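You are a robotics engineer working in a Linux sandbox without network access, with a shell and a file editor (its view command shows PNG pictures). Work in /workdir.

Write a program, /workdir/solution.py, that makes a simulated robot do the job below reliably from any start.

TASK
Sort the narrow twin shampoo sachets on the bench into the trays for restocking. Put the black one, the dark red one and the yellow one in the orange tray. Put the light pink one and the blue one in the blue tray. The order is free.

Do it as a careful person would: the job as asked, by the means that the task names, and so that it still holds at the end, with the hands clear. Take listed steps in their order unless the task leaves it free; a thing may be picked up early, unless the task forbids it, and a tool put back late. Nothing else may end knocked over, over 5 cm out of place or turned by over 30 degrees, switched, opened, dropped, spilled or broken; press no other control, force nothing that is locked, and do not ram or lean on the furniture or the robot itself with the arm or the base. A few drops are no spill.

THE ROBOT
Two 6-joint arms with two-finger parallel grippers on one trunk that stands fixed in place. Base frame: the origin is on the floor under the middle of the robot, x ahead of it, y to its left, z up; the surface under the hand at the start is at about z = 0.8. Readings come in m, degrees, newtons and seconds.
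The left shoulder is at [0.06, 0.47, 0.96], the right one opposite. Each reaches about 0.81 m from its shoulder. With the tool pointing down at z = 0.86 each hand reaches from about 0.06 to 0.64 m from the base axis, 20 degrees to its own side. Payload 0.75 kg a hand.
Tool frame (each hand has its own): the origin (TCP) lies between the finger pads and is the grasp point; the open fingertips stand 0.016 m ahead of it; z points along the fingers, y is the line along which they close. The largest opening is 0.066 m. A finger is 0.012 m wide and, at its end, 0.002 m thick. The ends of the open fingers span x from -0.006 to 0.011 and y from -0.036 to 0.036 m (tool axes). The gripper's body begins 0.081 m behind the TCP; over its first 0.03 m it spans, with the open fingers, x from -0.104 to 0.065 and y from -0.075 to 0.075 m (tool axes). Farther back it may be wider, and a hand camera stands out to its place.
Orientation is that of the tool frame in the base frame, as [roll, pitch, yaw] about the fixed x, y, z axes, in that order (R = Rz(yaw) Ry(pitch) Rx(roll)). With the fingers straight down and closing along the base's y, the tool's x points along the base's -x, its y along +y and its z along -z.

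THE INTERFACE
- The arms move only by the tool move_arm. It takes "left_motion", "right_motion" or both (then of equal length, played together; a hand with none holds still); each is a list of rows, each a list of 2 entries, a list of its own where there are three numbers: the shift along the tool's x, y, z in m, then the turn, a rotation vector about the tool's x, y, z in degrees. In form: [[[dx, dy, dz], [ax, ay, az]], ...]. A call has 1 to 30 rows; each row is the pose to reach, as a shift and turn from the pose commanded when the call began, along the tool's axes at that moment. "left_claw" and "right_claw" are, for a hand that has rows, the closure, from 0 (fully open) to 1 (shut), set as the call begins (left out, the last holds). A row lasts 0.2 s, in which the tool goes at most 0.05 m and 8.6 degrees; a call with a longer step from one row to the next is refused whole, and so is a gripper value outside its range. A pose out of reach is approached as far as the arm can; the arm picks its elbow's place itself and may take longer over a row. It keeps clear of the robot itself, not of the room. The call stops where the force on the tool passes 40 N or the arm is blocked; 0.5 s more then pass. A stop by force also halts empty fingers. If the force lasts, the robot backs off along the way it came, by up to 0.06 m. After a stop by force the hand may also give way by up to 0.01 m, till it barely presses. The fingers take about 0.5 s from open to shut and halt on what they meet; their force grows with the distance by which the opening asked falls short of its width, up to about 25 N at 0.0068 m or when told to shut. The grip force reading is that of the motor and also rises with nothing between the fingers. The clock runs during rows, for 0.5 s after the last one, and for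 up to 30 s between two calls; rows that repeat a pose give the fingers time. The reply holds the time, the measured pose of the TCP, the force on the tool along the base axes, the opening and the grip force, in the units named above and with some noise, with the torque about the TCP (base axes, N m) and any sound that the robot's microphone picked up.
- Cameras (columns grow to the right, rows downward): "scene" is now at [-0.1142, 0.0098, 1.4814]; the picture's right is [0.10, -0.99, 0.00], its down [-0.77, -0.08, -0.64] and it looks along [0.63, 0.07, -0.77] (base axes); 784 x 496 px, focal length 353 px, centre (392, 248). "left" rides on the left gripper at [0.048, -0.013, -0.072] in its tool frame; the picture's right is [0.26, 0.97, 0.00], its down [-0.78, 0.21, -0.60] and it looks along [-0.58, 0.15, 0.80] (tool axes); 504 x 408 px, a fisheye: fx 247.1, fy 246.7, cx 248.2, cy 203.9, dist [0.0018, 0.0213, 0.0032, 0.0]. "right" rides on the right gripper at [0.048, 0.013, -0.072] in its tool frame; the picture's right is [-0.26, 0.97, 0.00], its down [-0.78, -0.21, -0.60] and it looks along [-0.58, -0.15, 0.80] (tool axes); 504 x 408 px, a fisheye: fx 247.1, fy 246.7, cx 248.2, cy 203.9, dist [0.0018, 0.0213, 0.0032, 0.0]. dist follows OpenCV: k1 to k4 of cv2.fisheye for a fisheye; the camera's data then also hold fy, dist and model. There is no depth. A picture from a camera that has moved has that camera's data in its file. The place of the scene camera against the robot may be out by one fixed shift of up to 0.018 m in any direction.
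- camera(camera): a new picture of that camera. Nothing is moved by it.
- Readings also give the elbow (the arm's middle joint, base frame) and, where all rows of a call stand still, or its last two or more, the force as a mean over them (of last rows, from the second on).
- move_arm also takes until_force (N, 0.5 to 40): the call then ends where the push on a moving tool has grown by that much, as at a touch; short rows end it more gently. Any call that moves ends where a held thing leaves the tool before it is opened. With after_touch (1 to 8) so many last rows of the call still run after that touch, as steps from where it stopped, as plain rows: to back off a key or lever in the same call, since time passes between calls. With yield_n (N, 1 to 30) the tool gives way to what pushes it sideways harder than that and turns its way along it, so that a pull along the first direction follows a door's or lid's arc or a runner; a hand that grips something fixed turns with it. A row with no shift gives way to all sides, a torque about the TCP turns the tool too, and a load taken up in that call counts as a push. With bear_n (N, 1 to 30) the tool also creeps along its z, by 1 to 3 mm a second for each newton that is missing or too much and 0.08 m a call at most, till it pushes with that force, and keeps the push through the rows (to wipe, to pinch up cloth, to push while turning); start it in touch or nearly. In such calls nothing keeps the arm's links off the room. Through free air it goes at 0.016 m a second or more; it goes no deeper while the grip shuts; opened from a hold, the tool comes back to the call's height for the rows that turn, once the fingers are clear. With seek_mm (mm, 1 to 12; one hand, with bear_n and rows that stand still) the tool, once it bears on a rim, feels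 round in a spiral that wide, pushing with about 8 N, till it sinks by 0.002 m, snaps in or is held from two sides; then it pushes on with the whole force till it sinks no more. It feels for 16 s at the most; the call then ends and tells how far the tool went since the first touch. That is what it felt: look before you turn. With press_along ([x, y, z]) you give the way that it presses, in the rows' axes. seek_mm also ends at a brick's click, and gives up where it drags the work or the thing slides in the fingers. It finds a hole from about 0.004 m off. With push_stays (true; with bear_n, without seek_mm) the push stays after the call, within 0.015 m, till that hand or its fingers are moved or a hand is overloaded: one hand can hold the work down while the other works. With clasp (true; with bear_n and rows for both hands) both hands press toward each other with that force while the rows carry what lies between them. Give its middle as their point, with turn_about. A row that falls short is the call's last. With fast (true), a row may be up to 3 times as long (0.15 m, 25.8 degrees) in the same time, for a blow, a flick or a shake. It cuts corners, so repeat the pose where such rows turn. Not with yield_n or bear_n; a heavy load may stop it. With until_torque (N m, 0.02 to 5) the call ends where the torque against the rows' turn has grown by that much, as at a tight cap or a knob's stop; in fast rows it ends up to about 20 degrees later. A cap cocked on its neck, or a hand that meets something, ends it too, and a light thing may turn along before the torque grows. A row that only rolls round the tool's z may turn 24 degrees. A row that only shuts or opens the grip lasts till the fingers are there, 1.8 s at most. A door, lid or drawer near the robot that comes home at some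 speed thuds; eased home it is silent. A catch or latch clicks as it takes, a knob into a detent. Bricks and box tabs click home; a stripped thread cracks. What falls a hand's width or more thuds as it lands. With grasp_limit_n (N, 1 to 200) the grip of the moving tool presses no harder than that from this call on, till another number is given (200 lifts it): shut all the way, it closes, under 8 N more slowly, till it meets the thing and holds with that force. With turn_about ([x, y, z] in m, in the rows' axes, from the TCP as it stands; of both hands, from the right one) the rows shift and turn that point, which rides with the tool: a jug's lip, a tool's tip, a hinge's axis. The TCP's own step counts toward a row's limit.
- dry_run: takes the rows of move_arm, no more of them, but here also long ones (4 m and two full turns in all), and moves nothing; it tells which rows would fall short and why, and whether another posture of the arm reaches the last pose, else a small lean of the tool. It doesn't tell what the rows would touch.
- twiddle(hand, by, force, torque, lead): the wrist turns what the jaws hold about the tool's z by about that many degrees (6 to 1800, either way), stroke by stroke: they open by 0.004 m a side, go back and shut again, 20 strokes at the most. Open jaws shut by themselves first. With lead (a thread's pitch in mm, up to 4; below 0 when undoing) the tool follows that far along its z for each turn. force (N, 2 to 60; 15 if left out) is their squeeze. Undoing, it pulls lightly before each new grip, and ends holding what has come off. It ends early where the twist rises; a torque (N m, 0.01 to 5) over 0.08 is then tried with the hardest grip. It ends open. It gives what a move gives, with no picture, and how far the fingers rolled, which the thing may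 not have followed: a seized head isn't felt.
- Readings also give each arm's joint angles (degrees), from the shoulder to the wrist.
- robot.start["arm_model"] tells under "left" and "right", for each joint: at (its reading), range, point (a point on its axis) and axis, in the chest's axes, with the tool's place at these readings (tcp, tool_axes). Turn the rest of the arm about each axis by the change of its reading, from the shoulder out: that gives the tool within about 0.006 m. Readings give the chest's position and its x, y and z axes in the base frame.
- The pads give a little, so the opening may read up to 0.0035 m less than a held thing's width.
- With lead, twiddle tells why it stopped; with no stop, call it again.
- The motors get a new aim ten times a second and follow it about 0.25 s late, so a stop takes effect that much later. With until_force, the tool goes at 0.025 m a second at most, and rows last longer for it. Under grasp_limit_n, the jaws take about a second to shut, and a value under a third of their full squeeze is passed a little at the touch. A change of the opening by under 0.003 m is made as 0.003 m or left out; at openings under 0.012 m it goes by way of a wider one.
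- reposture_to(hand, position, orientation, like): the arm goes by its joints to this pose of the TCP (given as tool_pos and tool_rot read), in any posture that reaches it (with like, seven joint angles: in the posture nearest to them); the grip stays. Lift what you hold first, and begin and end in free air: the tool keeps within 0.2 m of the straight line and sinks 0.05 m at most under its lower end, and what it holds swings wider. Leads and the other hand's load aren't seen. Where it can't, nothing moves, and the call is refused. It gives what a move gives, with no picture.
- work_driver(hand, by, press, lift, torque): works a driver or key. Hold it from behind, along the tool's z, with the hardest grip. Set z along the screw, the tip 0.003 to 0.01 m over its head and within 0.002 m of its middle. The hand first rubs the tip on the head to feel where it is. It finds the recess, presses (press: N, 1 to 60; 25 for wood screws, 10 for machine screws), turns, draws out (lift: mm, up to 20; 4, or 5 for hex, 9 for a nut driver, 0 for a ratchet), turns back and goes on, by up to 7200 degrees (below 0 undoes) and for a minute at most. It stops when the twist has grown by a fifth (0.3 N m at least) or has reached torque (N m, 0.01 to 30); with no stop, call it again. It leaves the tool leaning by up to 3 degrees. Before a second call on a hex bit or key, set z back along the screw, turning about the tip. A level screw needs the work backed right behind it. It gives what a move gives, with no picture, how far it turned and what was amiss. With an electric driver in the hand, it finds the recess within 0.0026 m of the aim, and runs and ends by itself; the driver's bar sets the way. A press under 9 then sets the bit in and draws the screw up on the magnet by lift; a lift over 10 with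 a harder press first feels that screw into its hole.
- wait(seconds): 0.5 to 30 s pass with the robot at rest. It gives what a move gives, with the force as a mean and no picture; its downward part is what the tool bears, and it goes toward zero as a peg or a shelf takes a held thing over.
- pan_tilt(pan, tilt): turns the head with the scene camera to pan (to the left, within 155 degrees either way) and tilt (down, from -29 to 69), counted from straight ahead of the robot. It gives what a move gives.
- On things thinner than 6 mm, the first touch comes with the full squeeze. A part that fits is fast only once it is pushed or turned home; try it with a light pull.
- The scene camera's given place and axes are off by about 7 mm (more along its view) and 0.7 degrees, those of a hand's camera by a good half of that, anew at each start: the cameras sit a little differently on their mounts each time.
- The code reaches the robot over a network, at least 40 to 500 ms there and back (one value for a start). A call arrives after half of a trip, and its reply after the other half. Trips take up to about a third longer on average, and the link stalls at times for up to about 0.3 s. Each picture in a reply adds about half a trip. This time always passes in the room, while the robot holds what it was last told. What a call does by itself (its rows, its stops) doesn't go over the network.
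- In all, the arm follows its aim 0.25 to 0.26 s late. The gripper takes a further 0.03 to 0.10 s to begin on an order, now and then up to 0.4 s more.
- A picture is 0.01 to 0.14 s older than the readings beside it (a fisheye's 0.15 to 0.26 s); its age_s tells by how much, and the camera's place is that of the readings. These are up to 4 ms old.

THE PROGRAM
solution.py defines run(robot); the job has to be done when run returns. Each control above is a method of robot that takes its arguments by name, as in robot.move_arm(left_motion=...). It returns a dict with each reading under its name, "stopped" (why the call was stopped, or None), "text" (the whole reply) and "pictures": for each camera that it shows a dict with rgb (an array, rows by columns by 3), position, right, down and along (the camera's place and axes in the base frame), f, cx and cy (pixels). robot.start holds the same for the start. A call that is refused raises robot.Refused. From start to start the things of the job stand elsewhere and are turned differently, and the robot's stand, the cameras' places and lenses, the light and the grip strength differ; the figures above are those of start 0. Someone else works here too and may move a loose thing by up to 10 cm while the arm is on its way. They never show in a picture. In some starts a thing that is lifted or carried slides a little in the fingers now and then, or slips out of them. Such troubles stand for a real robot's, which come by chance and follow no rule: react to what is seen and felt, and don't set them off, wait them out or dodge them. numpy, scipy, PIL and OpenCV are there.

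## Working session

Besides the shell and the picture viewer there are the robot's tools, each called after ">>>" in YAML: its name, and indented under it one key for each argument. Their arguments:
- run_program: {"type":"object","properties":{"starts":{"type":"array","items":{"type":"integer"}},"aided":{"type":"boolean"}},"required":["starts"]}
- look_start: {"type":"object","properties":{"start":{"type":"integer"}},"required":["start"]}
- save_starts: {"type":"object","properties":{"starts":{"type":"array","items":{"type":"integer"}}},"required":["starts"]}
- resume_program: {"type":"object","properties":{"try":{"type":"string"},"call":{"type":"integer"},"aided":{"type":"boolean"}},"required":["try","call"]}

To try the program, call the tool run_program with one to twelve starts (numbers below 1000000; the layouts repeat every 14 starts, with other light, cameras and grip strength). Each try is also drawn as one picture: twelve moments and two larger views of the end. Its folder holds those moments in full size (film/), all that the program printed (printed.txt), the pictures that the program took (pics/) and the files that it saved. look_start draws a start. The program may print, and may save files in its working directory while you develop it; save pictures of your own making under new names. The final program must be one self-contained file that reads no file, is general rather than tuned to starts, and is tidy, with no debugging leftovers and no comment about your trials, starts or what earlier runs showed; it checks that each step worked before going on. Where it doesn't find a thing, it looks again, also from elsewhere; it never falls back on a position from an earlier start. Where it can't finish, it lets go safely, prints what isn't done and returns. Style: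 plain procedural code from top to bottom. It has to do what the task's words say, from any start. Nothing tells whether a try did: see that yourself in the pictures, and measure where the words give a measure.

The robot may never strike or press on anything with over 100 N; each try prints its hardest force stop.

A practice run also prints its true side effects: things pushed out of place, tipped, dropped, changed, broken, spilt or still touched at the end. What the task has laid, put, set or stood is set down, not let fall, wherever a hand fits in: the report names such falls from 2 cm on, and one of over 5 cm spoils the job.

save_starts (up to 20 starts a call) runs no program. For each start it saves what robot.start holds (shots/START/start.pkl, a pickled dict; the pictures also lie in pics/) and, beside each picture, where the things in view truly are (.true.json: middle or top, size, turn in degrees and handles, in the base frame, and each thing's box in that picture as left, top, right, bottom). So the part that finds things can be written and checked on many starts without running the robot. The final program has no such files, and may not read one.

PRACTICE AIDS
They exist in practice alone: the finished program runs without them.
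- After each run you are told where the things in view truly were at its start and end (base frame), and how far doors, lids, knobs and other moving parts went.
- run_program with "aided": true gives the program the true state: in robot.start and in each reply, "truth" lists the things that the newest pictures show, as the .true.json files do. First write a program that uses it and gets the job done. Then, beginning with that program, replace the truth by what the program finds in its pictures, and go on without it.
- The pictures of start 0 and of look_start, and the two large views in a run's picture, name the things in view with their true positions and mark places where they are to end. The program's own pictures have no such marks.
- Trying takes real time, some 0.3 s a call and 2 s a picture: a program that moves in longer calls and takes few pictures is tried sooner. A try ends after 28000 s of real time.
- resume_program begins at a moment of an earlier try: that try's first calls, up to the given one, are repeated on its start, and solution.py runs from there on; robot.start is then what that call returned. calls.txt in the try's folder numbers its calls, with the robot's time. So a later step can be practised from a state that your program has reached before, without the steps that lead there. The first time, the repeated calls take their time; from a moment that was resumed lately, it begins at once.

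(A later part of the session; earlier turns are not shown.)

View /workdir/my/a72.png

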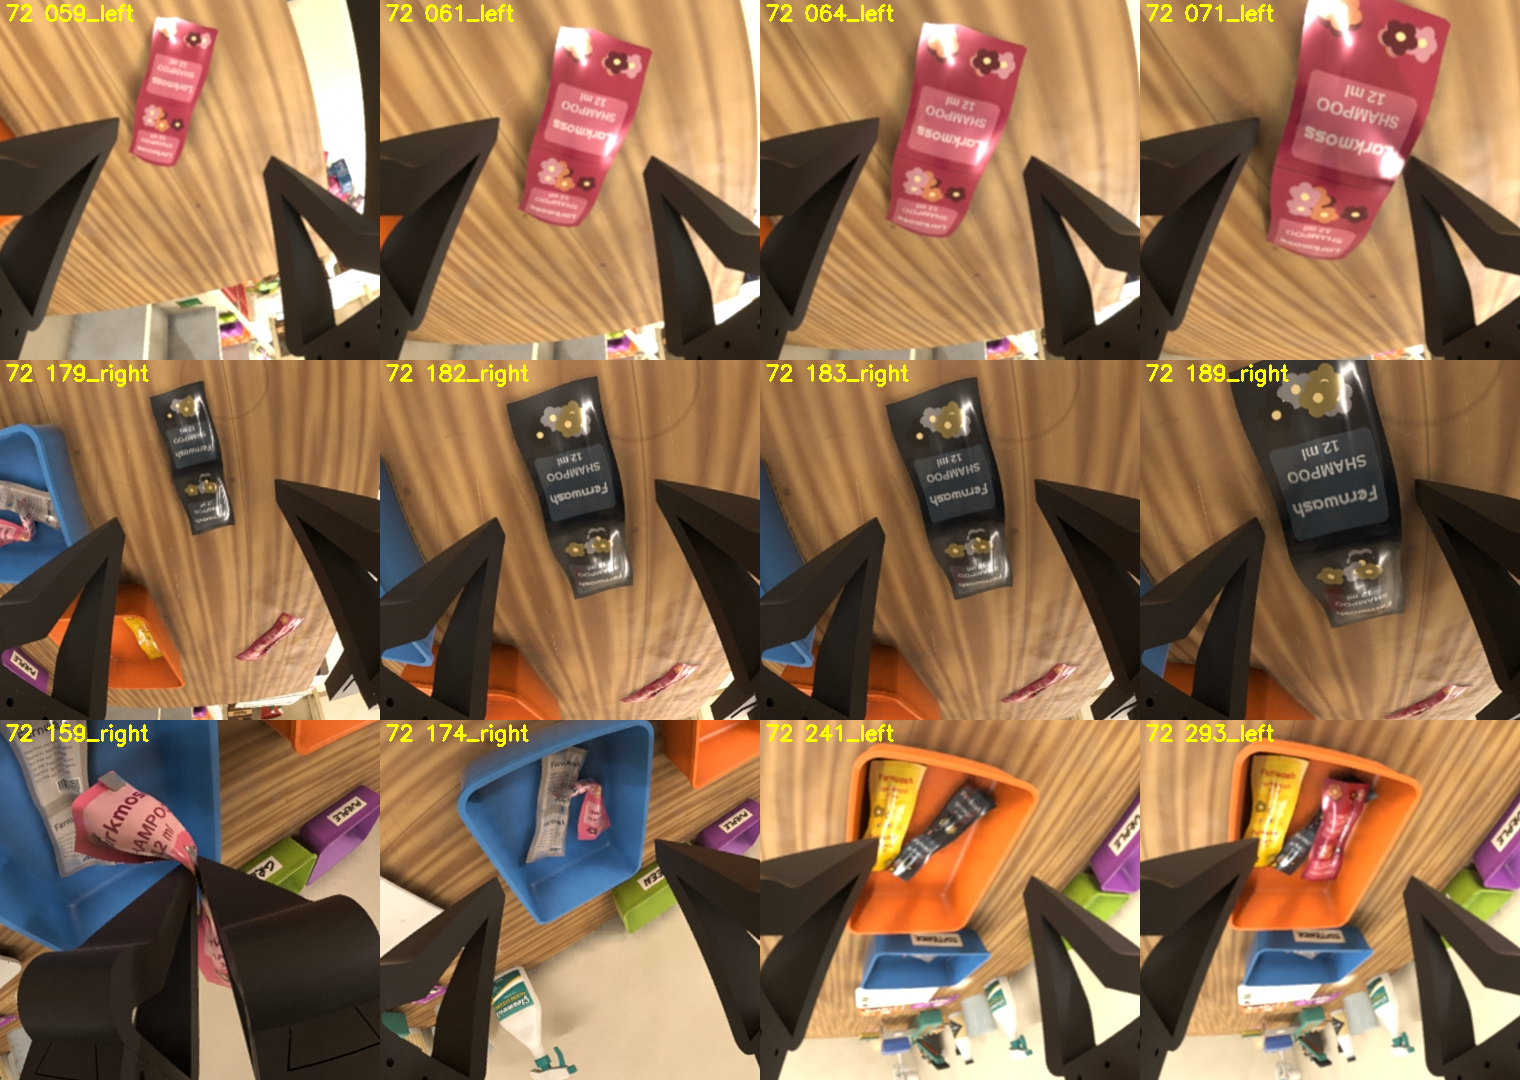

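```bash
cd /workdir; sed -n 1,520p solution.py
```

```text
"""Sorts the twin shampoo sachets on the bench into the orange and the blue tray.

The scene camera finds the sachets and the trays roughly. A hand then aims with its own camera,
pinches a sachet across its middle, lowers it into its tray and looks whether it lies there.
Lengths are in metres, angles in degrees. A "spot" is (x, y, direction of the long side).
"""

from itertools import product

import cv2
import numpy as np
from scipy.ndimage import map_coordinates
from scipy.optimize import least_squares
from scipy.spatial.transform import Rotation

GOALS = {"yellow": "orange tray", "dark red": "orange tray", "black": "orange tray",
         "blue": "blue tray", "light pink": "blue tray"}
TRAYS = ("orange tray", "blue tray")
HANDS = ("left", "right")
LOOK_ALIKE = {"dark red": "light pink", "light pink": "dark red"}
VIEWPOINTS = (0, 25, -25, "left", "right")  # pan angles of the head, then the hands' cameras
TRIES = 6

# The things: half lengths and half widths, and heights.
BENCH_Z = 0.80
SACHET = np.array([0.0675, 0.0235])
SACHET_Z = BENCH_Z + 0.008
TRAY_RIM = np.array([0.1025, 0.0725])
TRAY_FLOOR = np.array([0.089, 0.059])
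TRAY_CORNER = 0.013
RIM_Z = BENCH_Z + 0.06
FLOOR_Z = BENCH_Z + 0.005
LANE = 0.028  # from a tray's middle line to that of a sachet that lies along its wall

# The robot.
UPPER_ARM, FOREARM, WRIST_TO_TCP = 0.306, 0.300, 0.200
REACH, EASY_REACH = 0.586, 0.576
FINGERTIP = 0.016
FULL_OPENING = 0.066
RELEASE_OPENING = 0.034  # lets a doubled sachet go
CLEAR_OPENING = 0.052  # is wider than a flat one
FOLD_OPENING = 0.006  # doubles a flat one up
TOUCH_FORCE, GRIP_FORCE, NO_LIMIT = 4, 5, 200
CARRY_Z = BENCH_Z + 0.15


# ---------------------------------------------------------------- geometry

def wrap(angle, period=360):
    return (angle + period / 2) % period - period / 2


def turn(angle):
    """The plane rotation whose first column points along the angle."""
    c, s = np.cos(np.radians(angle)), np.sin(np.radians(angle))
    return np.array([[c, -s], [s, c]])


def bearing(vector):
    return np.degrees(np.arctan2(vector[1], vector[0]))


def leaning(lean):
    """The rotation that swings fingers that point down toward the level vector lean, by its length."""
    return Rotation.from_rotvec([lean[1], -lean[0], 0], degrees=True).as_matrix()


def tool_axes(yaw, lean=(0, 0)):
    """Tool axes with x along yaw and the fingers down, then leant."""
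    upright = np.diag([0.0, 0.0, -1.0])
    upright[:2, :2] = turn(yaw) * [1, -1]
    return leaning(lean) @ upright


def yaw_and_lean(axes):
    lean = turn(bearing(axes[:, 2]))[:, 0] * np.degrees(np.arccos(np.clip(-axes[2, 2], -1, 1)))
    return bearing(leaning(lean).T @ axes[:, 0]), lean


def gap(spot, other):
    return np.linalg.norm(spot[:2] - other[:2])


def skew(spot, other):
    return abs(wrap(spot[2] - other[2], 180))


def box_distance(points, spot, half, corner=0.0):
    """Signed distance of plane points from a rectangle with rounded corners."""
    over = np.abs((points - spot[:2]) @ turn(spot[2])) - (half - corner)
    return np.linalg.norm(np.maximum(over, 0), axis=-1) + np.minimum(over.max(-1), 0) - corner


def outline_points(spot, half, height):
    along = np.linspace(-1, 1, 25)
    sides = [np.column_stack([along, np.full(25, side)]) for side in (-1, 1)]
    loop = np.vstack(sides + [side[:, ::-1] for side in sides]) * half
    return np.column_stack([loop @ turn(spot[2]).T + spot[:2], np.full(len(loop), height)])


def rim_points(tray):
    return outline_points(tray, TRAY_RIM - 0.002, RIM_Z)


def hand_clearance(position, axes, opening, points):
    """The least distance of the points from the hand, taken as tapered blocks along the tool's z."""
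    jaw = opening / 2
    blocks = [  # z, least x, most x and half width in y: at the back, then at the front
        ((-0.040, -0.027, 0.031, jaw + 0.027), (0.016, -0.006, 0.010, jaw + 0.003)),
        ((-0.075, -0.029, 0.032, jaw + 0.029), (-0.040, -0.029, 0.032, jaw + 0.028)),
        ((-0.200, -0.035, 0.035, 0.076), (-0.075, -0.035, 0.035, 0.076)),
        ((-0.095, 0.030, 0.066, 0.026), (-0.068, 0.030, 0.062, 0.026)),
        ((-0.140, -0.118, -0.030, 0.023), (-0.097, -0.108, -0.030, 0.023))]
    x, y, z = ((points - position) @ axes).T
    least = np.inf
    for back, front in blocks:
        low, high, half = (np.interp(z, [back[0], front[0]], [back[i], front[i]]) for i in (1, 2, 3))
        over = np.array([np.maximum(low - x, x - high), np.abs(y) - half, np.maximum(back[0] - z, z - front[0])])
        least = min(least, (np.linalg.norm(np.maximum(over, 0), axis=0) + np.minimum(over.max(0), 0)).min())
    return least


# ---------------------------------------------------------------- the arms

def shoulder(state, hand):
    start = state["robot"].start
    return np.add(start["chest position"], start["arm_model"][hand]["point"][1])


def true_tilt(state, hand, position):
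    """The rotation from the hand as it is read to the hand as its camera has found it to hang."""
    return leaning(turn(bearing(position - shoulder(state, hand))) @ state["tilt"][hand])


def wrist_offset(state, hand, position, axes):
    """The way from the shoulder to the wrist, as the motors have it."""
    return position - WRIST_TO_TCP * true_tilt(state, hand, position).T @ axes[:, 2] - shoulder(state, hand)


def wrist_roll(state, hand, position, axes):
    """The angle of the last joint in this pose, or None where the arm doesn't get there with ease."""
    wrist = wrist_offset(state, hand, position, axes)
    span = np.linalg.norm(wrist)
    if not 0.2 < span < REACH + 0.001:
        return None
    rise = np.arcsin(wrist[2] / span) - np.arccos((FOREARM ** 2 + span ** 2 - UPPER_ARM ** 2) / (2 * FOREARM * span))
    forearm = np.append(turn(bearing(wrist))[:, 0] * np.cos(rise), np.sin(rise))
    if not -0.45 < forearm @ axes[:, 2] < 0.93:
        return None
    neutral = np.cross(np.cross(forearm, axes[:, 2]), axes[:, 2])
    roll = bearing(neutral @ axes)
    return roll if abs(roll) < 160 else None


def least_lean(state, hand, position, reach=EASY_REACH, short=0.0):
    """The smallest outward lean with which the fingers reach the position, or point at it from so far short."""
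    way = position - shoulder(state, hand)
    length, lever = np.linalg.norm(way), WRIST_TO_TCP + short
    spare = np.arccos(np.clip((length ** 2 + lever ** 2 - reach ** 2) / (2 * lever * length), -1, 1))
    lean = np.degrees(np.arccos(-way[2] / length) - spare) + state["tilt"][hand][0]
    return turn(bearing(way))[:, 0] * max(0.0, lean)


def within_reach(state, hand, position, axes, reach=REACH):
    """The position, drawn toward the shoulder as far as the arm's length demands."""
    wrist = wrist_offset(state, hand, position, axes)
    excess = np.hypot(*wrist[:2]) - np.sqrt(reach ** 2 - wrist[2] ** 2)
    return position - max(0.0, excess) * np.append(turn(bearing(wrist))[:, 0], 0)


def read_pose(state, hand):
    reading = state["reading"]
    return (np.array(reading[hand + "_tool_pos"]),
            Rotation.from_euler("xyz", reading[hand + "_tool_rot"], degrees=True).as_matrix())


def pose(state, hand):
    position, axes = read_pose(state, hand)
    return position, true_tilt(state, hand, position) @ axes


def opening(state, hand):
    return state["reading"][hand + "_opening"]


def move(state, hand, position, axes, step=0.03):
    """Moves the hand along a line, by that step a row, turning it the way that its wrist allows."""
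    begin, begin_axes = pose(state, hand)
    position = np.asarray(position, float)
    (yaw0, lean0), (yaw1, lean1) = yaw_and_lean(begin_axes), yaw_and_lean(axes)
    arm0 = bearing(wrist_offset(state, hand, begin, begin_axes))
    arm1 = bearing(wrist_offset(state, hand, position, axes))
    spin = wrap(yaw1 - arm1 - 180) - wrap(yaw0 - arm0 - 180) + wrap(arm1 - arm0)
    length, swing = np.linalg.norm(position - begin), np.linalg.norm(lean1 - lean0)
    count = int(max(length / step, np.hypot(spin, swing) / 6.5, (length + WRIST_TO_TCP * np.radians(swing)) / 0.04)) + 1
    way = []
    for part in np.arange(1, count + 1) / count:
        point = begin + part * (position - begin)
        point_axes = tool_axes(yaw0 + part * spin, lean0 + part * (lean1 - lean0))
        way.append((within_reach(state, hand, point, point_axes), true_tilt(state, hand, point).T @ point_axes))
    way.append(way[-1])
    origin, origin_axes = read_pose(state, hand)
    while way:
        piece, way = way[:30], way[30:]
        rows = [[((point - origin) @ origin_axes).tolist(),
                 Rotation.from_matrix(origin_axes.T @ point_axes).as_rotvec(degrees=True).tolist()]
                for point, point_axes in piece]
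        state["reading"] = state["robot"].move_arm(**{hand + "_motion": rows})
        if state["reading"]["stopped"]:
            return
        origin, origin_axes = piece[-1]


def arrive(state, hand, position, axes, step=0.03, within=0.008):
    """Moves the hand, and again where it was stopped or friction has left it short. Tells whether it got there."""
    for _ in range(3):
        move(state, hand, position, axes, step)
        if np.linalg.norm(pose(state, hand)[0] - within_reach(state, hand, position, axes)) < within:
            return True
    return False


def stand(state, hand, rows, **options):
    """Keeps the hand's aim for so many rows, while the options act."""
    state["reading"] = state["robot"].move_arm(**{hand + "_motion": [[[0, 0, 0], [0, 0, 0]]] * rows}, **options)


def line_up(state, hand, point, axes):
    """Brings the hand over the point, most exactly along the line on which the fingers close."""
    for _ in range(5):
        position, now = pose(state, hand)
        along, across = (point - position[:2]) @ axes[:2, :2]
        if abs(along) < 0.006 and abs(across) < 0.002 and abs(now[:, 1] @ axes[:, 2]) < 0.02:
            return
        move(state, hand, [*point, position[2]], axes)


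def feel_down(state, hand, expected):
    """Lets the hand sink till its fingertips bear lightly on something. Tells whether they do.

    A halt well above the expected height may be the joints' friction, so it has to last.
    """
    halts = 0
    for _ in range(10):
        before, axes = pose(state, hand)
        stand(state, hand, 5, bear_n=TOUCH_FORCE, press_along=(-axes[2]).tolist())
        height = pose(state, hand)[0][2]
        halts = halts + 1 if before[2] - height < 0.0015 else 0
        if halts > (height > expected + 0.004):
            return True
    return False


def lift(state, hand, height):
    position, axes = pose(state, hand)
    if position[2] < height - 0.01:
        arrive(state, hand, np.array([*position[:2], height]), axes)


def set_opening(state, hand, width):
    for _ in range(3):
        stand(state, hand, 1, grasp_limit_n=NO_LIMIT, **{hand + "_claw": 1 - width / FULL_OPENING})
        if not state["reading"]["stopped"] and opening(state, hand) > width - 0.005:
            return


def pinch(state, hand):
    """Doubles the sachet up, easing the fingertips off the bench as far as they stick on it, and grips it gently."""
    ease = np.clip(state["reading"][hand + "_wrist_force"][2] / 2000, 0.003, 0.007)
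    for rise in (ease, 0.003, 0.003):
        position, axes = pose(state, hand)
        move(state, hand, position + [0, 0, rise], axes)
        set_opening(state, hand, FOLD_OPENING)
        if opening(state, hand) < FOLD_OPENING + 0.005:
            break
    for _ in range(3):
        stand(state, hand, 2, grasp_limit_n=GRIP_FORCE, **{hand + "_claw": 1})
        if not state["reading"]["stopped"]:
            break


def holds(state, hand):
    return 0.0005 < opening(state, hand) < 0.02


def park(state, hand):
    """Takes the hand up and to its own side, out of the other arm's way and the scene camera's view."""
    place = shoulder(state, hand) + [0.16, 0, 0.17]
    if np.linalg.norm(pose(state, hand)[0] - place) > 0.05:
        lift(state, hand, CARRY_Z - 0.02)
        move(state, hand, place, tool_axes(180))


# ---------------------------------------------------------------- pictures

def project(picture, points):
    x, y, z = np.moveaxis((points - picture["position"]) @ picture["axes"], -1, 0)
    if picture.get("model") == "fisheye":
        radius = np.hypot(x, y) + 1e-9
        angle = np.arctan2(radius, z)
        scale = angle * np.polyval([*picture["dist"][::-1], 1], angle ** 2) / radius
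    else:
        scale = 1 / np.maximum(z, 1e-6)
    return np.stack([picture["cx"] + picture["f"] * scale * x,
                     picture["cy"] + picture.get("fy", picture["f"]) * scale * y], -1)


def take_picture(state, camera):
    """A new picture, with each pixel's redness, yellowness and lightness counted from those of the bench's wood."""
    picture = dict(state["robot"].camera(camera=camera)["pictures"][camera])
    picture["position"] = np.array(picture["position"], float)
    picture["axes"] = np.column_stack([picture["right"], picture["down"], picture["along"]])
    red, green, blue = np.moveaxis(np.log(cv2.GaussianBlur(np.float32(picture["rgb"]), (0, 0), 0.7) + 8), -1, 0)
    tones = np.dstack([red - green, green - blue, (red + green + blue) / 3])
    sample = tones[::3, ::3].reshape(-1, 3)
    sample = sample[sample[:, 2] > 3.9]
    wood = state["wood"].get(camera, np.array([0.28, 0.44, 4.65]))
    for radius in (0.14, 0.10, 0.08, 0.06):
        alike = sample[np.abs(sample[:, :2] - wood[:2]).max(1) < radius]
        if len(alike) > 600:
            wood = np.median(alike, axis=0)
    state["wood"][camera] = wood
    picture["tones"] = np.float32(tones - wood)
    picture["open"] = np.ones(tones.shape[:2], np.uint8)
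    picture["laden"] = camera in HANDS and holds(state, camera)
    return picture


def measure_mount(state, hand, picture):
    """Finds from the open fingertips in the picture how far the camera sits off its given place on the hand."""
    position, axes = read_pose(state, hand)
    jaw = opening(state, hand) / 2
    _, patches = cv2.connectedComponents(np.uint8(picture["tones"][..., 2] < -0.62), connectivity=4)
    tips, seen = [], []
    for side in (-1, 1):
        tip = np.array([0.008, side * (jaw + 0.001), 0.017])
        local = np.array([tip, tip + [0.001, -side * 0.0007, 0.001], [0.002, side * (jaw + 0.004), 0]])
        expected, beyond, pad = project(picture, position + local @ axes.T)
        column, row = np.round(pad).astype(int)
        around = patches[row - 8:row + 9, column - 8:column + 9]
        if not around.any():
            return
        pixels = np.argwhere(patches == np.bincount(around[around > 0]).argmax())[:, ::-1]
        pixels = pixels[np.linalg.norm(pixels - expected, axis=1) < 50]
        if not len(pixels):
            return
        outward = pixels @ (beyond - expected) / np.linalg.norm(beyond - expected)
        tips.append(tip)
        seen.append(pixels[outward > outward.max() - 1.5].mean(0))
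    fit = least_squares(lambda shift: (project(picture, position + (tips + shift) @ axes.T) - seen).ravel(),
                        np.zeros(3), x_scale=0.001)
    if np.abs(fit.fun).max() < 2 and np.abs(fit.x).max() < 0.014:
        state["mount"][hand].append(fit.x)


def hand_picture(state, hand):
    """A picture from the hand, with the camera's place corrected and the fingers masked."""
    picture = take_picture(state, hand)
    if opening(state, hand) > FULL_OPENING - 0.002:
        measure_mount(state, hand, picture)
    position, read_axes = read_pose(state, hand)
    axes = pose(state, hand)[1]
    mount = np.median(state["mount"][hand], axis=0) if state["mount"][hand] else 0
    picture["position"] = position + axes @ ((picture["position"] - position) @ read_axes - mount)
    picture["axes"] = axes @ read_axes.T @ picture["axes"]
    jaw = opening(state, hand) / 2
    sections = np.linspace([0.017, -0.006, 0.009, 0.003], [-0.05, -0.031, 0.033, 0.031], 12)
    for side in (-1, 1):
        outline = np.array([[x, side * (jaw + thick), z] for z, least_x, most_x, width in sections
                            for x in (least_x, most_x) for thick in (0, width)])
        pixels = np.int32(project(picture, position + outline @ axes.T))
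        pixels = np.vstack([pixels, pixels + [0, len(picture["open"])]])
        cv2.fillConvexPoly(picture["open"], cv2.convexHull(pixels), 0)
    rows, columns = np.indices(picture["open"].shape)
    picture["open"][np.hypot(columns - picture["cx"], rows - picture["cy"]) > picture["f"] * 1.05] = 0
    picture["open"] = cv2.erode(picture["open"], np.ones((7, 7), np.uint8))
    return picture


def colour_masks(tones, blur):
    """Sorts pixels by colour. Pink and dark red are told apart by their surroundings, blur pixels wide."""
    red, yellow, light = np.moveaxis(tones, -1, 0)
    reddish = (red - yellow > 0.33) & (red > -0.12) & (yellow < -0.2) & (yellow > -0.62 - 0.3 * red)
    pinkish = cv2.GaussianBlur(np.float32(reddish * (light - red + 0.3)), (0, 0), blur) > 0
    purple = (red > -0.2) & (yellow < -0.62 - 0.3 * red)
    deep_blue = (red < -0.48) & (yellow < 0.52 * red - 0.31)
    blue = (red < -0.35) & (yellow < -0.28) & (light > -0.9) & ~deep_blue
    grey = (red + yellow < -0.33) & (red > -0.42) & (red < 0) & (yellow < -0.15) & ~(reddish | blue)
    black = (grey & (light < -0.3)) | ((light < -0.85) & (red < 0.05) & ~deep_blue & ~blue)
    return {"yellow": (yellow > 0.33) & (red > -0.33) & (red < 0.17) & (light > -0.7),
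            "light pink": reddish & pinkish, "dark red": reddish & ~pinkish, "blue": blue, "black": black,
            "orange tray": (red > 0.24) & (yellow > -0.08), "blue tray": deep_blue, "pale": grey & ~black,
            "back": grey, "purple": purple,
            "wood": ((np.abs(red) < 0.17) & (np.abs(yellow) < 0.25) & (red + yellow > -0.27) & (light > -0.85)
                     & (np.abs(red - 0.6 * yellow) < 0.16))}


def top_view(picture, middle, half, step, height):
    """The picture laid on a level grid at that height: a mask for each colour, and the grid's points."""
    xs, ys = (np.arange(m - h, m + h, step) for m, h in zip(middle[:2], np.broadcast_to(half, 2)))
    points = np.dstack(np.meshgrid(xs, ys, indexing="ij"))
    pixels = np.float32(project(picture, np.dstack([points, np.full(points.shape[:2], height)])))
    seen = cv2.remap(picture["open"], pixels, None, cv2.INTER_NEAREST) > 0
    tones = cv2.remap(picture["tones"], pixels, None, cv2.INTER_LINEAR)
    view = {name: mask & seen for name, mask in colour_masks(tones, 0.015 / step).items()}
    view.update(seen=seen, light=tones[..., 2], points=points, step=step, eye=picture["position"],
                laden=picture["laden"])
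    return view


def grown(view, mask, width):
    """The mask widened by the width, or narrowed where that is below zero."""
    size = 2 * max(1, round(abs(width) / view["step"])) + 1
    disc = cv2.getStructuringElement(cv2.MORPH_ELLIPSE, (size, size))
    return (cv2.dilate if width > 0 else cv2.erode)(np.uint8(mask), disc) > 0


def distance_from(view, mask):
    return cv2.distanceTransform(np.uint8(~mask), cv2.DIST_L2, 5) * view["step"]


def border_on_wood(view, mask):
    """The points at which the mask borders on bare wood, midway through the blurred seam between the two."""
    to_mask, to_wood = distance_from(view, mask), distance_from(view, grown(view, view["wood"], -0.002))
    body = to_mask < to_wood - 0.002
    return view["points"][body & ~grown(view, body, -view["step"]) & (to_mask + to_wood < 0.022)]


def best_box(view, value, half, handicap=0.0):
    """The spot of the rectangle with the highest values inside it and the lowest round it, and its score."""
    reach = np.linalg.norm(half) + 0.012
    line = np.arange(-round(reach / view["step"]), round(reach / view["step"]) + 1) * view["step"]
    grid = np.dstack(np.meshgrid(line, line, indexing="ij"))
    best, best_score = None, -np.inf
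    for angle in range(0, 180, 6):
        distance = box_distance(grid, np.array([0, 0, angle]), half)
        inside, round_it = distance < 0, (distance > 0.002) & (distance < 0.012)
        kernel = np.float32(inside / inside.sum() - 0.7 * round_it / round_it.sum())
        scores = cv2.filter2D(np.float32(value), -1, kernel, borderType=cv2.BORDER_CONSTANT) - handicap
        cell = np.unravel_index(scores.argmax(), scores.shape)
        if scores[cell] > best_score:
            best, best_score = np.append(view["points"][cell], angle), scores[cell]
    return best, best_score


def share(mask, region):
    return (mask & region).sum() / max(1, region.sum())


def wood_grain(picture, middle):
    """A view of the bench, with the fine pattern of its bare wood."""
    view = top_view(picture, middle, 0.16, 0.0015, BENCH_Z)
    bare = np.float32(grown(view, view["wood"], -0.004))
    fine, coarse = (cv2.GaussianBlur(view["light"] * bare, (0, 0), blur) / (cv2.GaussianBlur(bare, (0, 0), blur) + 1e-3)
                    for blur in (1.2, 6))
    view["grain"] = bare * (fine - coarse)
    return view


def measure_tilt(state, hand, high_picture, low_picture):
    """Finds how the hand really hangs, from how the wood's grain spreads between two pictures on its way down."""
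    position = pose(state, hand)[0]
    middle = 0.7 * position + 0.3 * low_picture["position"]
    high, low = wood_grain(high_picture, middle), wood_grain(low_picture, middle)
    bare = low["grain"][::2, ::2] != 0
    if bare.sum() < 500 or high["eye"][2] - low["eye"][2] < 0.04:
        return
    grain, points = low["grain"][::2, ::2][bare], low["points"][::2, ::2][bare]
    rays = np.column_stack([points, np.full(len(points), BENCH_Z)]) - low["eye"]

    def grain_from_high(errors):  # the hand's lean, its height in mm, and its unread turn between the pictures
        tilted = rays @ leaning(errors[:2]).T
        hits = low["eye"] + tilted * (BENCH_Z - low["eye"][2] - errors[2] / 1000) / tilted[:, 2:]
        back = (hits - high["eye"]) @ leaning(errors[:2]) @ Rotation.from_rotvec(errors[3:], degrees=True).as_matrix()
        places = high["eye"][:2] + back[:, :2] * (BENCH_Z - high["eye"][2]) / back[:, 2:]
        return map_coordinates(high["grain"], ((places - high["points"][0, 0]) / high["step"]).T, order=1)

    def likeness(errors):
        other = grain_from_high(errors)
        return other @ grain / (np.linalg.norm(other) * np.linalg.norm(grain[other != 0]) + 1e-9)

    errors = max((np.array([*guess, 0, 0, 0], float) for guess in product(range(-8, 9), range(-8, 9), (-6, 0, 6))),
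                 key=likeness)
    stiffness = 1 / np.array([5, 5, 10, 0.5, 0.5, 0.5]) ** 2
    for _ in range(8):
        other = grain_from_high(errors)
        slopes = np.array([grain_from_high(errors + step) - grain_from_high(errors - step)
                           for step in 0.05 * np.eye(6)]) / 0.1
        weighted = slopes * (other != 0) / (4 * grain.var() + 16 * (grain - other) ** 2)
        errors += np.linalg.solve(weighted @ slopes.T + np.diag(stiffness),
                                  weighted @ (grain - other) - stiffness * errors)
    if likeness(errors) > 0.7:
        state["tilt"][hand] += errors[:2] @ turn(bearing(position - shoulder(state, hand)))


# ---------------------------------------------------------------- finding the things

def tray_distance(view, points, tray):
    """Signed distance of points of a view at the rim's height from the outline that the tray has in it."""
    normals = turn(np.arange(0, 360, 5))[:, 0].T
    scale = (view["eye"][2] - RIM_Z) / (view["eye"][2] - BENCH_Z)
    rim, floor = (np.abs(normals) @ (half - TRAY_CORNER) + TRAY_CORNER for half in (TRAY_RIM, TRAY_FLOOR))
    normals = normals @ turn(tray[2]).T
    foot = scale * floor + (1 - scale) * normals @ (view["eye"][:2] - tray[:2])
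    return ((points - tray[:2]) @ normals.T - np.maximum(rim, foot)).max(-1)


def fit_tray(view, name, start, expected):
    """Fits the tray's outline to a view at the rim's height, from a rough spot. Gives (misfit, spot), or None."""
    border = border_on_wood(view, view[name])
    near = border[np.abs(tray_distance(view, border, start)) < 0.05]
    if len(near) * view["step"] < 0.1:
        return None
    fit = np.append(start, 0.0)  # the spot, and how far blur has widened the outline
    for scale in (0.01, 0.003):
        fit = least_squares(lambda q: np.concatenate([tray_distance(view, near, q) - q[3],
                                                      np.tile(0.1 * (q[:2] - expected[:2]), 16), np.full(9, q[3])]),
                            fit, loss="cauchy", f_scale=scale, x_scale=[0.001, 0.001, 1, 0.001]).x
    distance = tray_distance(view, view["points"][::2, ::2], fit) - fit[3]
    own, wood = view[name][::2, ::2], view["wood"][::2, ::2] & (not view["laden"])  # a held sachet mirrors the wood
```

```bash
cd /workdir; sed -n 521,1030p solution.py
```

```text
    inside, outside = distance < -0.006, (distance > 0.008) & (distance < 0.04)
    right, wrong = (own & inside).sum(), 0.3 * (wood & inside).sum() + (own & outside).sum()
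    if abs(fit[3]) > 0.012 or right * (2 * view["step"]) ** 2 < 0.002 or wrong > 0.12 * right:
        return None
    misfit = np.minimum(np.abs(tray_distance(view, border, fit) - fit[3]), 0.008).sum()
    return misfit + 5 * gap(fit, expected) + 0.003 * skew(fit, expected), fit[:3]


def find_tray(view, name, expected=None):
    """The spot of the tray in a view at the rim's height, or None. What the view hides of it is as expected."""
    handicap = 0 if expected is None else 0.3 * np.linalg.norm(view["points"] - expected[:2], axis=-1)
    rough, _ = best_box(view, 1.0 * view[name] - 0.5 * view["wood"], TRAY_RIM, handicap)
    starts = [rough, rough + [0, 0, 90]] + ([] if expected is None else [expected])
    fits = [fit_tray(view, name, start, start if expected is None else expected) for start in starts]
    fits = [fit for fit in fits if fit is not None]
    return min(fits, key=lambda fit: fit[0])[1] if fits else None


def fit_sachet(view, body, spot):
    """Refines a rough spot so that an outline follows the border of the sachet's body, which may lie folded."""
    border = border_on_wood(view, grown(view, grown(view, body, 0.003), -0.003))
    border = border[box_distance(border, spot, SACHET) < 0.012]
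    fits = [least_squares(lambda q: np.concatenate([box_distance(border, q[:3], q[3:]), 2 * (q[3:] - size),
                                                    0.3 * (q[:2] - spot[:2])]),
                          np.append(spot, size), loss="soft_l1", f_scale=0.002, x_scale=[0.001, 0.001, 1, 0.001, 0.001])
            for size in (SACHET, SACHET * [1, 0.5])]
    return fits[int(fits[1].cost < 0.7 * fits[0].cost)].x[:3]


def find_sachet(view, looks, allowed, expected=None):
    """The spot of a sachet with one of these looks in the allowed part of a view at its height, or None."""
    coloured = np.any([view[look] for look in looks], axis=0)
    solid = coloured | (view["pale"] & grown(view, grown(view, coloured, 0.015), -0.015))
    coloured &= ~grown(view, grown(view, solid, -0.036), 0.04)  # too wide for a sachet
    own = coloured & allowed
    ground = view["wood"] | view["orange tray"] | view["blue tray"]
    handicap = 0 if expected is None else np.minimum(np.linalg.norm(view["points"] - expected[:2], axis=-1), 0.12)
    for _ in range(4):
        body = own | (view["pale"] & grown(view, own, 0.02))
        spot, score = best_box(view, 0.3 * own + 0.7 * body - 0.5 * view["wood"], SACHET, handicap)
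        if score < 0.45:
            return None
        distance = box_distance(view["points"], spot, SACHET)
        inside, round_it = distance < 0, (distance > 0.005) & (distance < 0.02) & view["seen"]
        if (share(own, inside) > 0.15 and share(view["purple"], inside) < 0.1
                and share(ground, round_it) > 0.4 and share(coloured, round_it) < 0.25):
            return fit_sachet(view, body, spot)
        own &= distance > 0.02
    return None


def bench_top(view):
    """The part of a view that the bench's top takes up."""
    _, patches, sizes, _ = cv2.connectedComponentsWithStats(np.uint8(grown(view, view["wood"], -0.02)))
    top = np.zeros(patches.shape, np.uint8)
    if len(sizes) > 1:
        largest = np.uint8(patches == 1 + sizes[1:, cv2.CC_STAT_AREA].argmax())
        cv2.fillConvexPoly(top, cv2.convexHull(cv2.findNonZero(largest)), 1)
    return grown(view, top, 0.02)


def behind_tray(view, tray, margin):
    """The part of a view at the sachets' height that the tray covers."""
    scale = (view["eye"][2] - RIM_Z) / (view["eye"][2] - SACHET_Z)
    return tray_distance(view, view["eye"][:2] + scale * (view["points"] - view["eye"][:2]), tray) < margin


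def overview(state, viewpoint):
    """A picture of the bench with the arms out of the way."""
    for hand in HANDS:
        park(state, hand)
    if viewpoint in HANDS:
        arrive(state, viewpoint, shoulder(state, viewpoint) * [1, 0.35, 1] + [0.33, 0, 0.12], tool_axes(180))
        return hand_picture(state, viewpoint)
    state["reading"] = state["robot"].pan_tilt(pan=viewpoint, tilt=48)
    return take_picture(state, "scene")


def searches(state, on_bench, covered):
    """What to look for, the surest first: (colour, the looks that it may have, where it may lie)."""
    done, bare = state["done"], on_bench & ~state.get("clutter", np.False_)
    moved = [colour for colour in GOALS if colour in state["handled"] and not done.get(colour)]
    looks = {colour: [colour] + [name for name in done if name == LOOK_ALIKE.get(colour)] for colour in GOALS}
    return ([(colour, looks[colour], on_bench) for colour in GOALS if colour not in state["handled"]]
            + [(colour, looks[colour], bare) for colour in moved]
            + [(colour, [colour], bare) for colour in done if done[colour]]
            + [(colour, [colour, "back"], bare) for colour in moved]
            + [(colour, [colour], ~on_bench & ~covered[GOALS[colour]]) for colour in moved])


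def survey(state, viewpoint):
    """Looks over the bench for the trays, and for the sachets that lie outside their own."""
    picture = overview(state, viewpoint)
    middle, half = (0.48, 0.0), (0.42, 0.75)
    view = top_view(picture, middle, half, 0.003, RIM_Z)
    for name in TRAYS:
        tray = find_tray(view, name, state["trays"].get(name))
        if tray is not None:
            state["trays"][name] = tray
    view = state["view"] = top_view(picture, middle, half, 0.0025, SACHET_Z)
    spans = [np.linalg.norm(view["points"] - shoulder(state, hand)[:2], axis=-1) for hand in HANDS]
    near = bench_top(view) & (np.minimum(*spans) < 0.82)
    covered = {name: behind_tray(view, tray, 0.006) for name, tray in state["trays"].items()}
    on_bench = ~np.any([np.zeros_like(near), *covered.values()], axis=0)
    found, taken = {}, np.zeros_like(near)
    for spot in state["tried in vain"]:
        taken |= box_distance(view["points"], spot, SACHET) < 0.01
    for colour, looks, where in searches(state, on_bench, covered):
        if colour not in found:
            spot = find_sachet(view, looks, near & where & ~taken, state["sachets"].get(colour))
            if spot is not None:
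                found[colour], state["looks"][colour] = spot, looks
                taken |= box_distance(view["points"], spot, SACHET) < 0.005
    state["sachets"] = found
    if "clutter" not in state:
        other_things = on_bench & ~view["wood"] & ~taken
        state["clutter"] = grown(view, grown(view, other_things, -0.008), 0.028)


def sight_sachet(state, hand, colour, expected):
    """The sachet's spot as the hand's camera sees it now, or None."""
    state["picture"] = hand_picture(state, hand)
    view = top_view(state["picture"], expected, 0.2, 0.001, SACHET_Z)
    return find_sachet(view, state["looks"][colour], view["seen"], expected)


def sight_tray(state, hand, name, expected):
    """The tray's spot as the hand's camera sees it now, or None."""
    state["picture"] = hand_picture(state, hand)
    return find_tray(top_view(state["picture"], expected, 0.26, 0.002, RIM_Z), name, expected)


def area_in_tray(picture, tray, looks):
    """How much with one of these looks lies in the tray, counted in sachets."""
    view = top_view(picture, tray, 0.14, 0.002, FLOOR_Z + 0.01)
    inside = box_distance(view["points"], tray, TRAY_FLOOR) < 0.005
    coloured = grown(view, grown(view, np.any([view[look] for look in looks], axis=0), -0.002), 0.002)
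    return (coloured & inside).sum() * view["step"] ** 2 / (4 * SACHET.prod())


# ---------------------------------------------------------------- planning

def bias(state):
    """How far the hands' cameras see things from where the surveys have them."""
    return np.append(np.median(state["offsets"] or [[0, 0]], axis=0), 0)


def note_offset(state, seen, surveyed):
    """Learns the bias from a thing seen both ways, unless it has been moved in between."""
    if gap(seen, surveyed) < 0.055:
        state["offsets"].append(seen[:2] - surveyed[:2])


def count_in(state, name):
    return sum(GOALS[colour] == name for colour in state["done"])


def tip_depth(axes, width):
    """How far below the TCP the lowest corner of the fingertips lies."""
    return -FINGERTIP * axes[2, 2] + 0.007 * abs(axes[2, 0]) + (width / 2 + 0.002) * abs(axes[2, 1])


def plan_grasp(state, hand, colour, spot):
    """The easiest way for the hand to straddle the sachet, as (cost, position, axes), or None."""
    shift, far_off = bias(state), np.zeros((1, 3))
    rims = np.vstack([far_off] + [rim_points(tray + shift) for tray in state["trays"].values()])
    others = np.vstack([far_off] + [outline_points(other + shift, SACHET * size, SACHET_Z) for size in (1, 0.5)
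                                    for name, other in state["sachets"].items() if name != colour])
    now = yaw_and_lean(pose(state, hand)[1])[0]
    plans = []
    for flip, pitch, slide in product((0, 180), range(-40, 41, 10), (0, -0.015, 0.015, -0.03, 0.03)):
        yaw = spot[2] + flip
        along = turn(yaw)[:, 0]
        axes = tool_axes(yaw, pitch * along)
        position = np.append(spot[:2] + slide * along, BENCH_Z + tip_depth(axes, FULL_OPENING))
        roll = wrist_roll(state, hand, position + [0, 0, 0.03], axes)
        if roll is None:
            continue
        room = min(hand_clearance(position + [0, 0, rise], axes, FULL_OPENING, rims) for rise in (0, 0.03))
        span = np.linalg.norm(wrist_offset(state, hand, position, axes))
        if room > 0:
            crowding = max(0, 0.008 - hand_clearance(position, axes, FULL_OPENING, others))
            cost = (abs(pitch) + 1000 * abs(slide) + 0.02 * abs(roll) + 0.04 * abs(wrap(yaw - now))
                    + 2000 * max(0, 0.015 - room) + 4000 * crowding + 500 * max(0, span - 0.57))
            plans.append((cost, position, axes))
    return min(plans, key=lambda plan: plan[0], default=None)


def plan_release(state, hand, name, tray, overhang=0.0):
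    """Where the hand best lets go in the tray, as (cost, position, axes), or None.

    The first sachet goes along the nearer wall and later ones along the other, since a pile of three slithers.
    The held one's middle lies by the overhang along the tool's x.
    """
    rim = rim_points(tray)
    lengthwise, side = turn(tray[2]).T
    count = count_in(state, name)
    toward_first = shoulder(state, state["first hand"][name] if count else hand)[:2] - tray[:2]
    side = side * np.copysign(1, side @ toward_first) * (-1 if count else 1)
    floor = FLOOR_Z + 0.010 + 0.005 * count
    best = None
    for across, along, askew, flip, extra_lean in product(
            np.arange(LANE, -0.021, -0.004), (0, -0.008, 0.008, -0.016, 0.016), (0, -10, 10), (0, 180), (0, 6, 12)):
        yaw = tray[2] + askew + flip
        point = tray[:2] + along * lengthwise + across * side - overhang * turn(yaw)[:, 0]
        slack = (TRAY_FLOOR - np.abs([along, across]) - np.abs(turn(askew)) @ SACHET).min()
        cost = (np.interp(across, [-0.02, 0.02, LANE], [40, 4, 0]) + 100 * abs(along) + 0.4 * abs(askew)
                + 1500 * max(0, 0.003 - slack))
        if best is not None and cost > best[0]:
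            continue
        lean = least_lean(state, hand, np.append(point, floor + 0.02), REACH, 0.012) + extra_lean * side
        axes = tool_axes(yaw, lean)
        cost += np.interp(np.linalg.norm(lean), [0, 36, 90], [0, 3.6, 200])
        for rise in (0, 0.005, 0.01, 0.015, 0.02, 0.03):
            position = np.append(point - 0.012 * axes[:2, 2], floor + rise + tip_depth(axes, RELEASE_OPENING))
            reached = within_reach(state, hand, position, axes)
            roll = wrist_roll(state, hand, reached, axes)
            if roll is None or np.linalg.norm(reached - position) > 0.006:
                break
            room = min(hand_clearance(position + [0, 0, up], axes, width, rim)
                       for up, width in ((0, RELEASE_OPENING), (0.02, CLEAR_OPENING)))
            total = (cost + 600 * (position[2] - floor - FINGERTIP) + 2000 * max(0, position[2] - RIM_Z)
                     + 0.03 * abs(roll) + 1500 * max(0, 0.007 - room))
            if room > -0.003 and (best is None or total < best[0]):
                best = (total, position, axes)
            if room > 0.007:
                break
    return best


def plan_approach(state, hand, name):
    """The release as far as the surveys tell. A tray that seems just out of reach may stand a little nearer."""
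    tray = state["trays"][name] + bias(state)
    inward = np.append(turn(bearing(shoulder(state, hand) - tray))[:, 0], 0)
    for doubt in (0, 0.03, 0.06):
        plan = plan_release(state, hand, name, tray + doubt * inward)
        if plan is not None:
            return plan[0] + 3000 * doubt, *plan[1:]
    return None


def plan_handover(state, giver, taker):
    """A free spot on the bench at which one hand can lay a sachet down for the other, or None."""
    view = state["view"]
    free = distance_from(view, ~grown(view, view["wood"], 0.003))
    options = []
    for x, y in product(np.arange(0.3, 0.45, 0.03), np.arange(-0.15, 0.16, 0.03)):
        room = free.flat[np.linalg.norm(view["points"] - [x, y], axis=-1).argmin()]
        spans = [np.hypot(*([x, y] - shoulder(state, hand)[:2])) for hand in (giver, taker)]
        if room > 0.08 and spans[0] < 0.62 and spans[1] < 0.56:
            options.append((min(room, 0.11) - 0.3 * max(spans[0] - 0.05, spans[1]), x, y))
    if not options:
        return None
    _, x, y = max(options)
    return np.array([x, y, bearing([x, y] - shoulder(state, giver)[:2])])


def plan_job(state, colour, releases):
    """The best way to move the sachet on, as (cost, hand, spot for a handover or None), or None."""
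    grasps = {hand: plan_grasp(state, hand, colour, state["sachets"][colour] + bias(state)) for hand in HANDS}
    options = []
    for giver, taker in product(HANDS, HANDS):
        release = releases.get((taker, GOALS[colour]))
        if grasps[giver] is None or release is None:
            continue
        cost = grasps[giver][0] + release[0]
        if giver == taker:
            options.append((cost, giver, None))
        elif (spot := plan_handover(state, giver, taker)) is not None:
            options.append((cost + 50, giver, spot))
    return min(options, key=lambda option: option[0], default=None)


# ---------------------------------------------------------------- the steps of the job

def aim_at_sachet(state, hand, colour, spot, distance):
    """Hovers that far from the sachet and looks, till it is seen where it was expected. Gives its spot, or None."""
    for _ in range(4):
        plan = plan_grasp(state, hand, colour, spot)
        if plan is None:
            return None
        _, position, axes = plan
        now, now_axes = pose(state, hand)
        aside = np.cross(now - position, axes[:, 2])
        if np.linalg.norm(aside) > 0.05 or now_axes[:, 0] @ axes[:, 0] < 0.9:
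            lift(state, hand, CARRY_Z - 0.03)
            arrive(state, hand, position - 0.12 * axes[:, 2] + 0.015 * axes[:, 0], axes)
        if np.linalg.norm(pose(state, hand)[0] - (position - distance * axes[:, 2] + 0.015 * axes[:, 0])) > 0.008:
            arrive(state, hand, position - distance * axes[:, 2] + 0.015 * axes[:, 0], axes)
        expected, spot = spot, sight_sachet(state, hand, colour, spot)
        if spot is None or (gap(spot, expected) < 0.02 and skew(spot, expected) < 10):
            return spot
    return None


def pick(state, hand, colour):
    """Pinches the sachet and lifts it. Tells whether the hand has got it."""
    rough = state["sachets"][colour]
    spot = aim_at_sachet(state, hand, colour, rough + bias(state), 0.12)
    if spot is None:
        return False
    high_picture = state["picture"]
    spot = aim_at_sachet(state, hand, colour, spot, 0.04)
    if spot is None:
        return False
    note_offset(state, spot, rough)
    measure_tilt(state, hand, high_picture, state["picture"])

    for _ in range(3):
        spot = aim_at_sachet(state, hand, colour, spot, 0.03)
        plan = None if spot is None else plan_grasp(state, hand, colour, spot)
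        if plan is None:
            return False
        _, position, axes = plan
        line_up(state, hand, position[:2], axes)
        move(state, hand, position + [0, 0, 0.01], axes, 0.01)
        touched = feel_down(state, hand, position[2])
        seen = sight_sachet(state, hand, colour, spot)  # a leaning hand sees too little of it from here
        spot = spot if seen is None else seen
        along, across = (spot[:2] - pose(state, hand)[0][:2]) @ turn(yaw_and_lean(axes)[0])
        if touched and abs(along) < 0.04 and abs(across) < 0.008:
            state["handled"].add(colour)
            state["done"].pop(colour, None)
            state["origin"], state["overhang"] = spot, along
            pinch(state, hand)
            if holds(state, hand):
                lift(state, hand, CARRY_Z)
                return holds(state, hand)
            set_opening(state, hand, FULL_OPENING)
        lift(state, hand, position[2] + 0.045)
    return False


def lay_on_bench(state, hand, spot):
    """Sets the held sachet down at a free spot and lets go."""
    position = np.append(spot[:2], BENCH_Z + 0.03)
    options = [tool_axes(spot[2] + flip, least_lean(state, hand, position + [0, 0, 0.03])) for flip in (0, 180)]
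    axes = min(options, key=lambda option: abs(wrist_roll(state, hand, position, option) or 180))
    position[2] = BENCH_Z + 0.005 + tip_depth(axes, FULL_OPENING)
    lift(state, hand, CARRY_Z)
    arrive(state, hand, np.append(position[:2], CARRY_Z), axes)
    arrive(state, hand, position + [0, 0, 0.03], axes)
    arrive(state, hand, position, axes, 0.008, 0.004)
    set_opening(state, hand, FULL_OPENING)


def look_at_tray(state, hand, name, expected, yaw):
    """Hovers with the tray's near end in the camera's view, if need be from several sides. Gives its spot, or None."""
    lift(state, hand, RIM_Z + 0.05)
    for aside in (0, 0.04, -0.04):
        aim = np.append(expected[:2] + turn(yaw) @ [0.06, aside], RIM_Z)
        lean = max(least_lean(state, hand, aim, short=0.11),
                   least_lean(state, hand, np.append(expected[:2], RIM_Z), REACH), key=np.linalg.norm)
        axes = tool_axes(yaw, lean)
        position = aim - 0.11 * axes[:, 2]
        position[2] = max(position[2], CARRY_Z)
        arrive(state, hand, within_reach(state, hand, position, axes, EASY_REACH), axes)
        tray = sight_tray(state, hand, name, expected)
        if tray is not None:
            return tray
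    return None


def hover_over(state, hand, name, tray, position, axes):
    """Lines the hand up high over a pose in the tray and looks again. Gives the pose's position, put right, or None."""
    above = np.append(position[:2], RIM_Z + 0.06)
    yaw, lean = yaw_and_lean(axes)
    above_axes = tool_axes(yaw, lean + least_lean(state, hand, above) - least_lean(state, hand, position, REACH))
    arrive(state, hand, above, above_axes)
    close = sight_tray(state, hand, name, tray)  # from here only its long sides show
    sideways = turn(tray[2])[:, 1]
    drift = 0.0 if close is None or skew(close, tray) > 15 else (close - tray)[:2] @ sideways
    if abs(drift) > 0.015:
        return None
    position = position + np.append(drift * sideways, 0)
    line_up(state, hand, position[:2], above_axes)
    return position


def place(state, hand, name):
    """Carries the held sachet into the tray and lets go there. Tells whether it did."""
    tray = state["trays"][name] + bias(state)
    plan = plan_approach(state, hand, name)
    for _ in range(5):
        if plan is None or not holds(state, hand):
            return False
        expected, tray = tray, look_at_tray(state, hand, name, tray, yaw_and_lean(plan[2])[0])
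        if tray is None or not holds(state, hand):
            return False
        note_offset(state, tray, state["trays"][name])
        plan = plan_release(state, hand, name, tray, state["overhang"])
        if plan is None or gap(tray, expected) > 0.03 or skew(tray, expected) > 10:
            continue
        axes = plan[2]
        position = hover_over(state, hand, name, tray, plan[1], axes)
        if position is None:
            continue

        above, above_axes = pose(state, hand)
        move(state, hand, position + [0, 0, 0.03], axes, 0.01)
        arrive(state, hand, position, axes, 0.008, 0.004)
        miss = pose(state, hand)[0] - position
        if np.linalg.norm(miss) < 0.015 and holds(state, hand):
            set_opening(state, hand, RELEASE_OPENING)
            stand(state, hand, 2)
            move(state, hand, position + [0, 0, 0.02], axes, 0.01)
            off_wall = np.append(0.3 * (tray[:2] - position[:2]), 0)
            arrive(state, hand, position + off_wall + [0, 0, 0.024], axes, 0.01, 0.005)
            set_opening(state, hand, CLEAR_OPENING)
            arrive(state, hand, above + off_wall, above_axes)
            return True
        arrive(state, hand, above, above_axes)
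    return False


def shows_in_tray(state, hand, name, looks):
    """Looks with the empty hand whether a sachet with one of these looks lies in the tray."""
    plan = plan_approach(state, hand, name)
    if plan is None:
        return False
    set_opening(state, hand, FULL_OPENING)
    tray = look_at_tray(state, hand, name, state["trays"][name] + bias(state), yaw_and_lean(plan[2])[0])
    if tray is None:
        return False
    return area_in_tray(state["picture"], tray, looks) > 0.2


def deliver(state, hand, colour):
    """Takes the held sachet to its tray, and notes whether it was let go and is seen there."""
    name = GOALS[colour]
    let_go = place(state, hand, name)
    if holds(state, hand):
        return
    seen = shows_in_tray(state, hand, name, [colour, "back"] if let_go else [colour])
    if let_go or seen:
        state["done"][colour] = seen
        state["first hand"].setdefault(name, hand)


def empty_hand(state, hand):
    """Lays back what the hand still holds, and opens it."""
    if holds(state, hand):
        lay_on_bench(state, hand, state["origin"])
    if opening(state, hand) < FULL_OPENING - 0.002:
        set_opening(state, hand, FULL_OPENING)


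def next_job(state):
    """Looks, if need be from several places, for a sachet that can be moved on: (colour, hand, handover), or None.

    Easy ones come first, and one that has to lie on top of others comes last.
    Spots at which a hand got nothing are only tried again when nothing else is found.
    """
    for viewpoint in VIEWPOINTS:
        survey(state, viewpoint)
        releases = {(hand, name): plan_approach(state, hand, name) for hand in HANDS for name in state["trays"]
                    if name in map(GOALS.get, state["sachets"])}
        jobs = []
        for colour in state["sachets"]:
            tries, on_top = state["tries"][colour], count_in(state, GOALS[colour]) > 1
            job = plan_job(state, colour, releases) if tries < TRIES else None
            if job is not None:
                jobs.append((job[0] + 20 * tries + 200 * on_top, colour, *job[1:]))
        if jobs:
            return min(jobs, key=lambda job: job[0])[1:]
        if not state["sachets"] and all(state["done"].get(colour) for colour in GOALS):
            return None
    if not state["tried in vain"]:
        return None
    state["tried in vain"].clear()
    return next_job(state)


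def sort_sachets(state):
    while (job := next_job(state)) is not None:
        colour, hand, handover = job
        state["tries"][colour] += 1
        try:
            if not pick(state, hand, colour):
                state["tried in vain"].append(state["sachets"][colour])
            elif handover is None:
                deliver(state, hand, colour)
            else:
                lay_on_bench(state, hand, handover + bias(state))
        except state["robot"].Refused as refusal:
            print(f"A call for the {colour} sachet was refused: {refusal}")
        empty_hand(state, hand)


def run(robot):
    state = {"robot": robot, "reading": robot.start,
             "wood": {},  # the bench's colour in each camera
             "tilt": {hand: np.zeros(2) for hand in HANDS}, "mount": {hand: [] for hand in HANDS}, "offsets": [],
             "trays": {}, "sachets": {}, "looks": {},  # as last surveyed
             "tries": dict.fromkeys(GOALS, 0), "handled": set(), "tried in vain": [],
             "done": {},  # for each sachet that has gone into its tray, whether it was seen there
             "first hand": {}}  # the hand that laid the first sachet in each tray
    try:
        for hand in HANDS:
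            hand_picture(state, hand)
        sort_sachets(state)
        for hand in HANDS:
            park(state, hand)
    except robot.Refused as refusal:
        print(f"Stopped, since a call was refused: {refusal}")
    for colour, name in GOALS.items():
        if colour not in state["done"] or colour in state["sachets"]:
            print(f"Not done: the {colour} sachet isn't seen in the {name}.")
        elif not state["done"][colour]:
            print(f"The {colour} sachet was laid in the {name} and is nowhere else, but it shows poorly there.")
```

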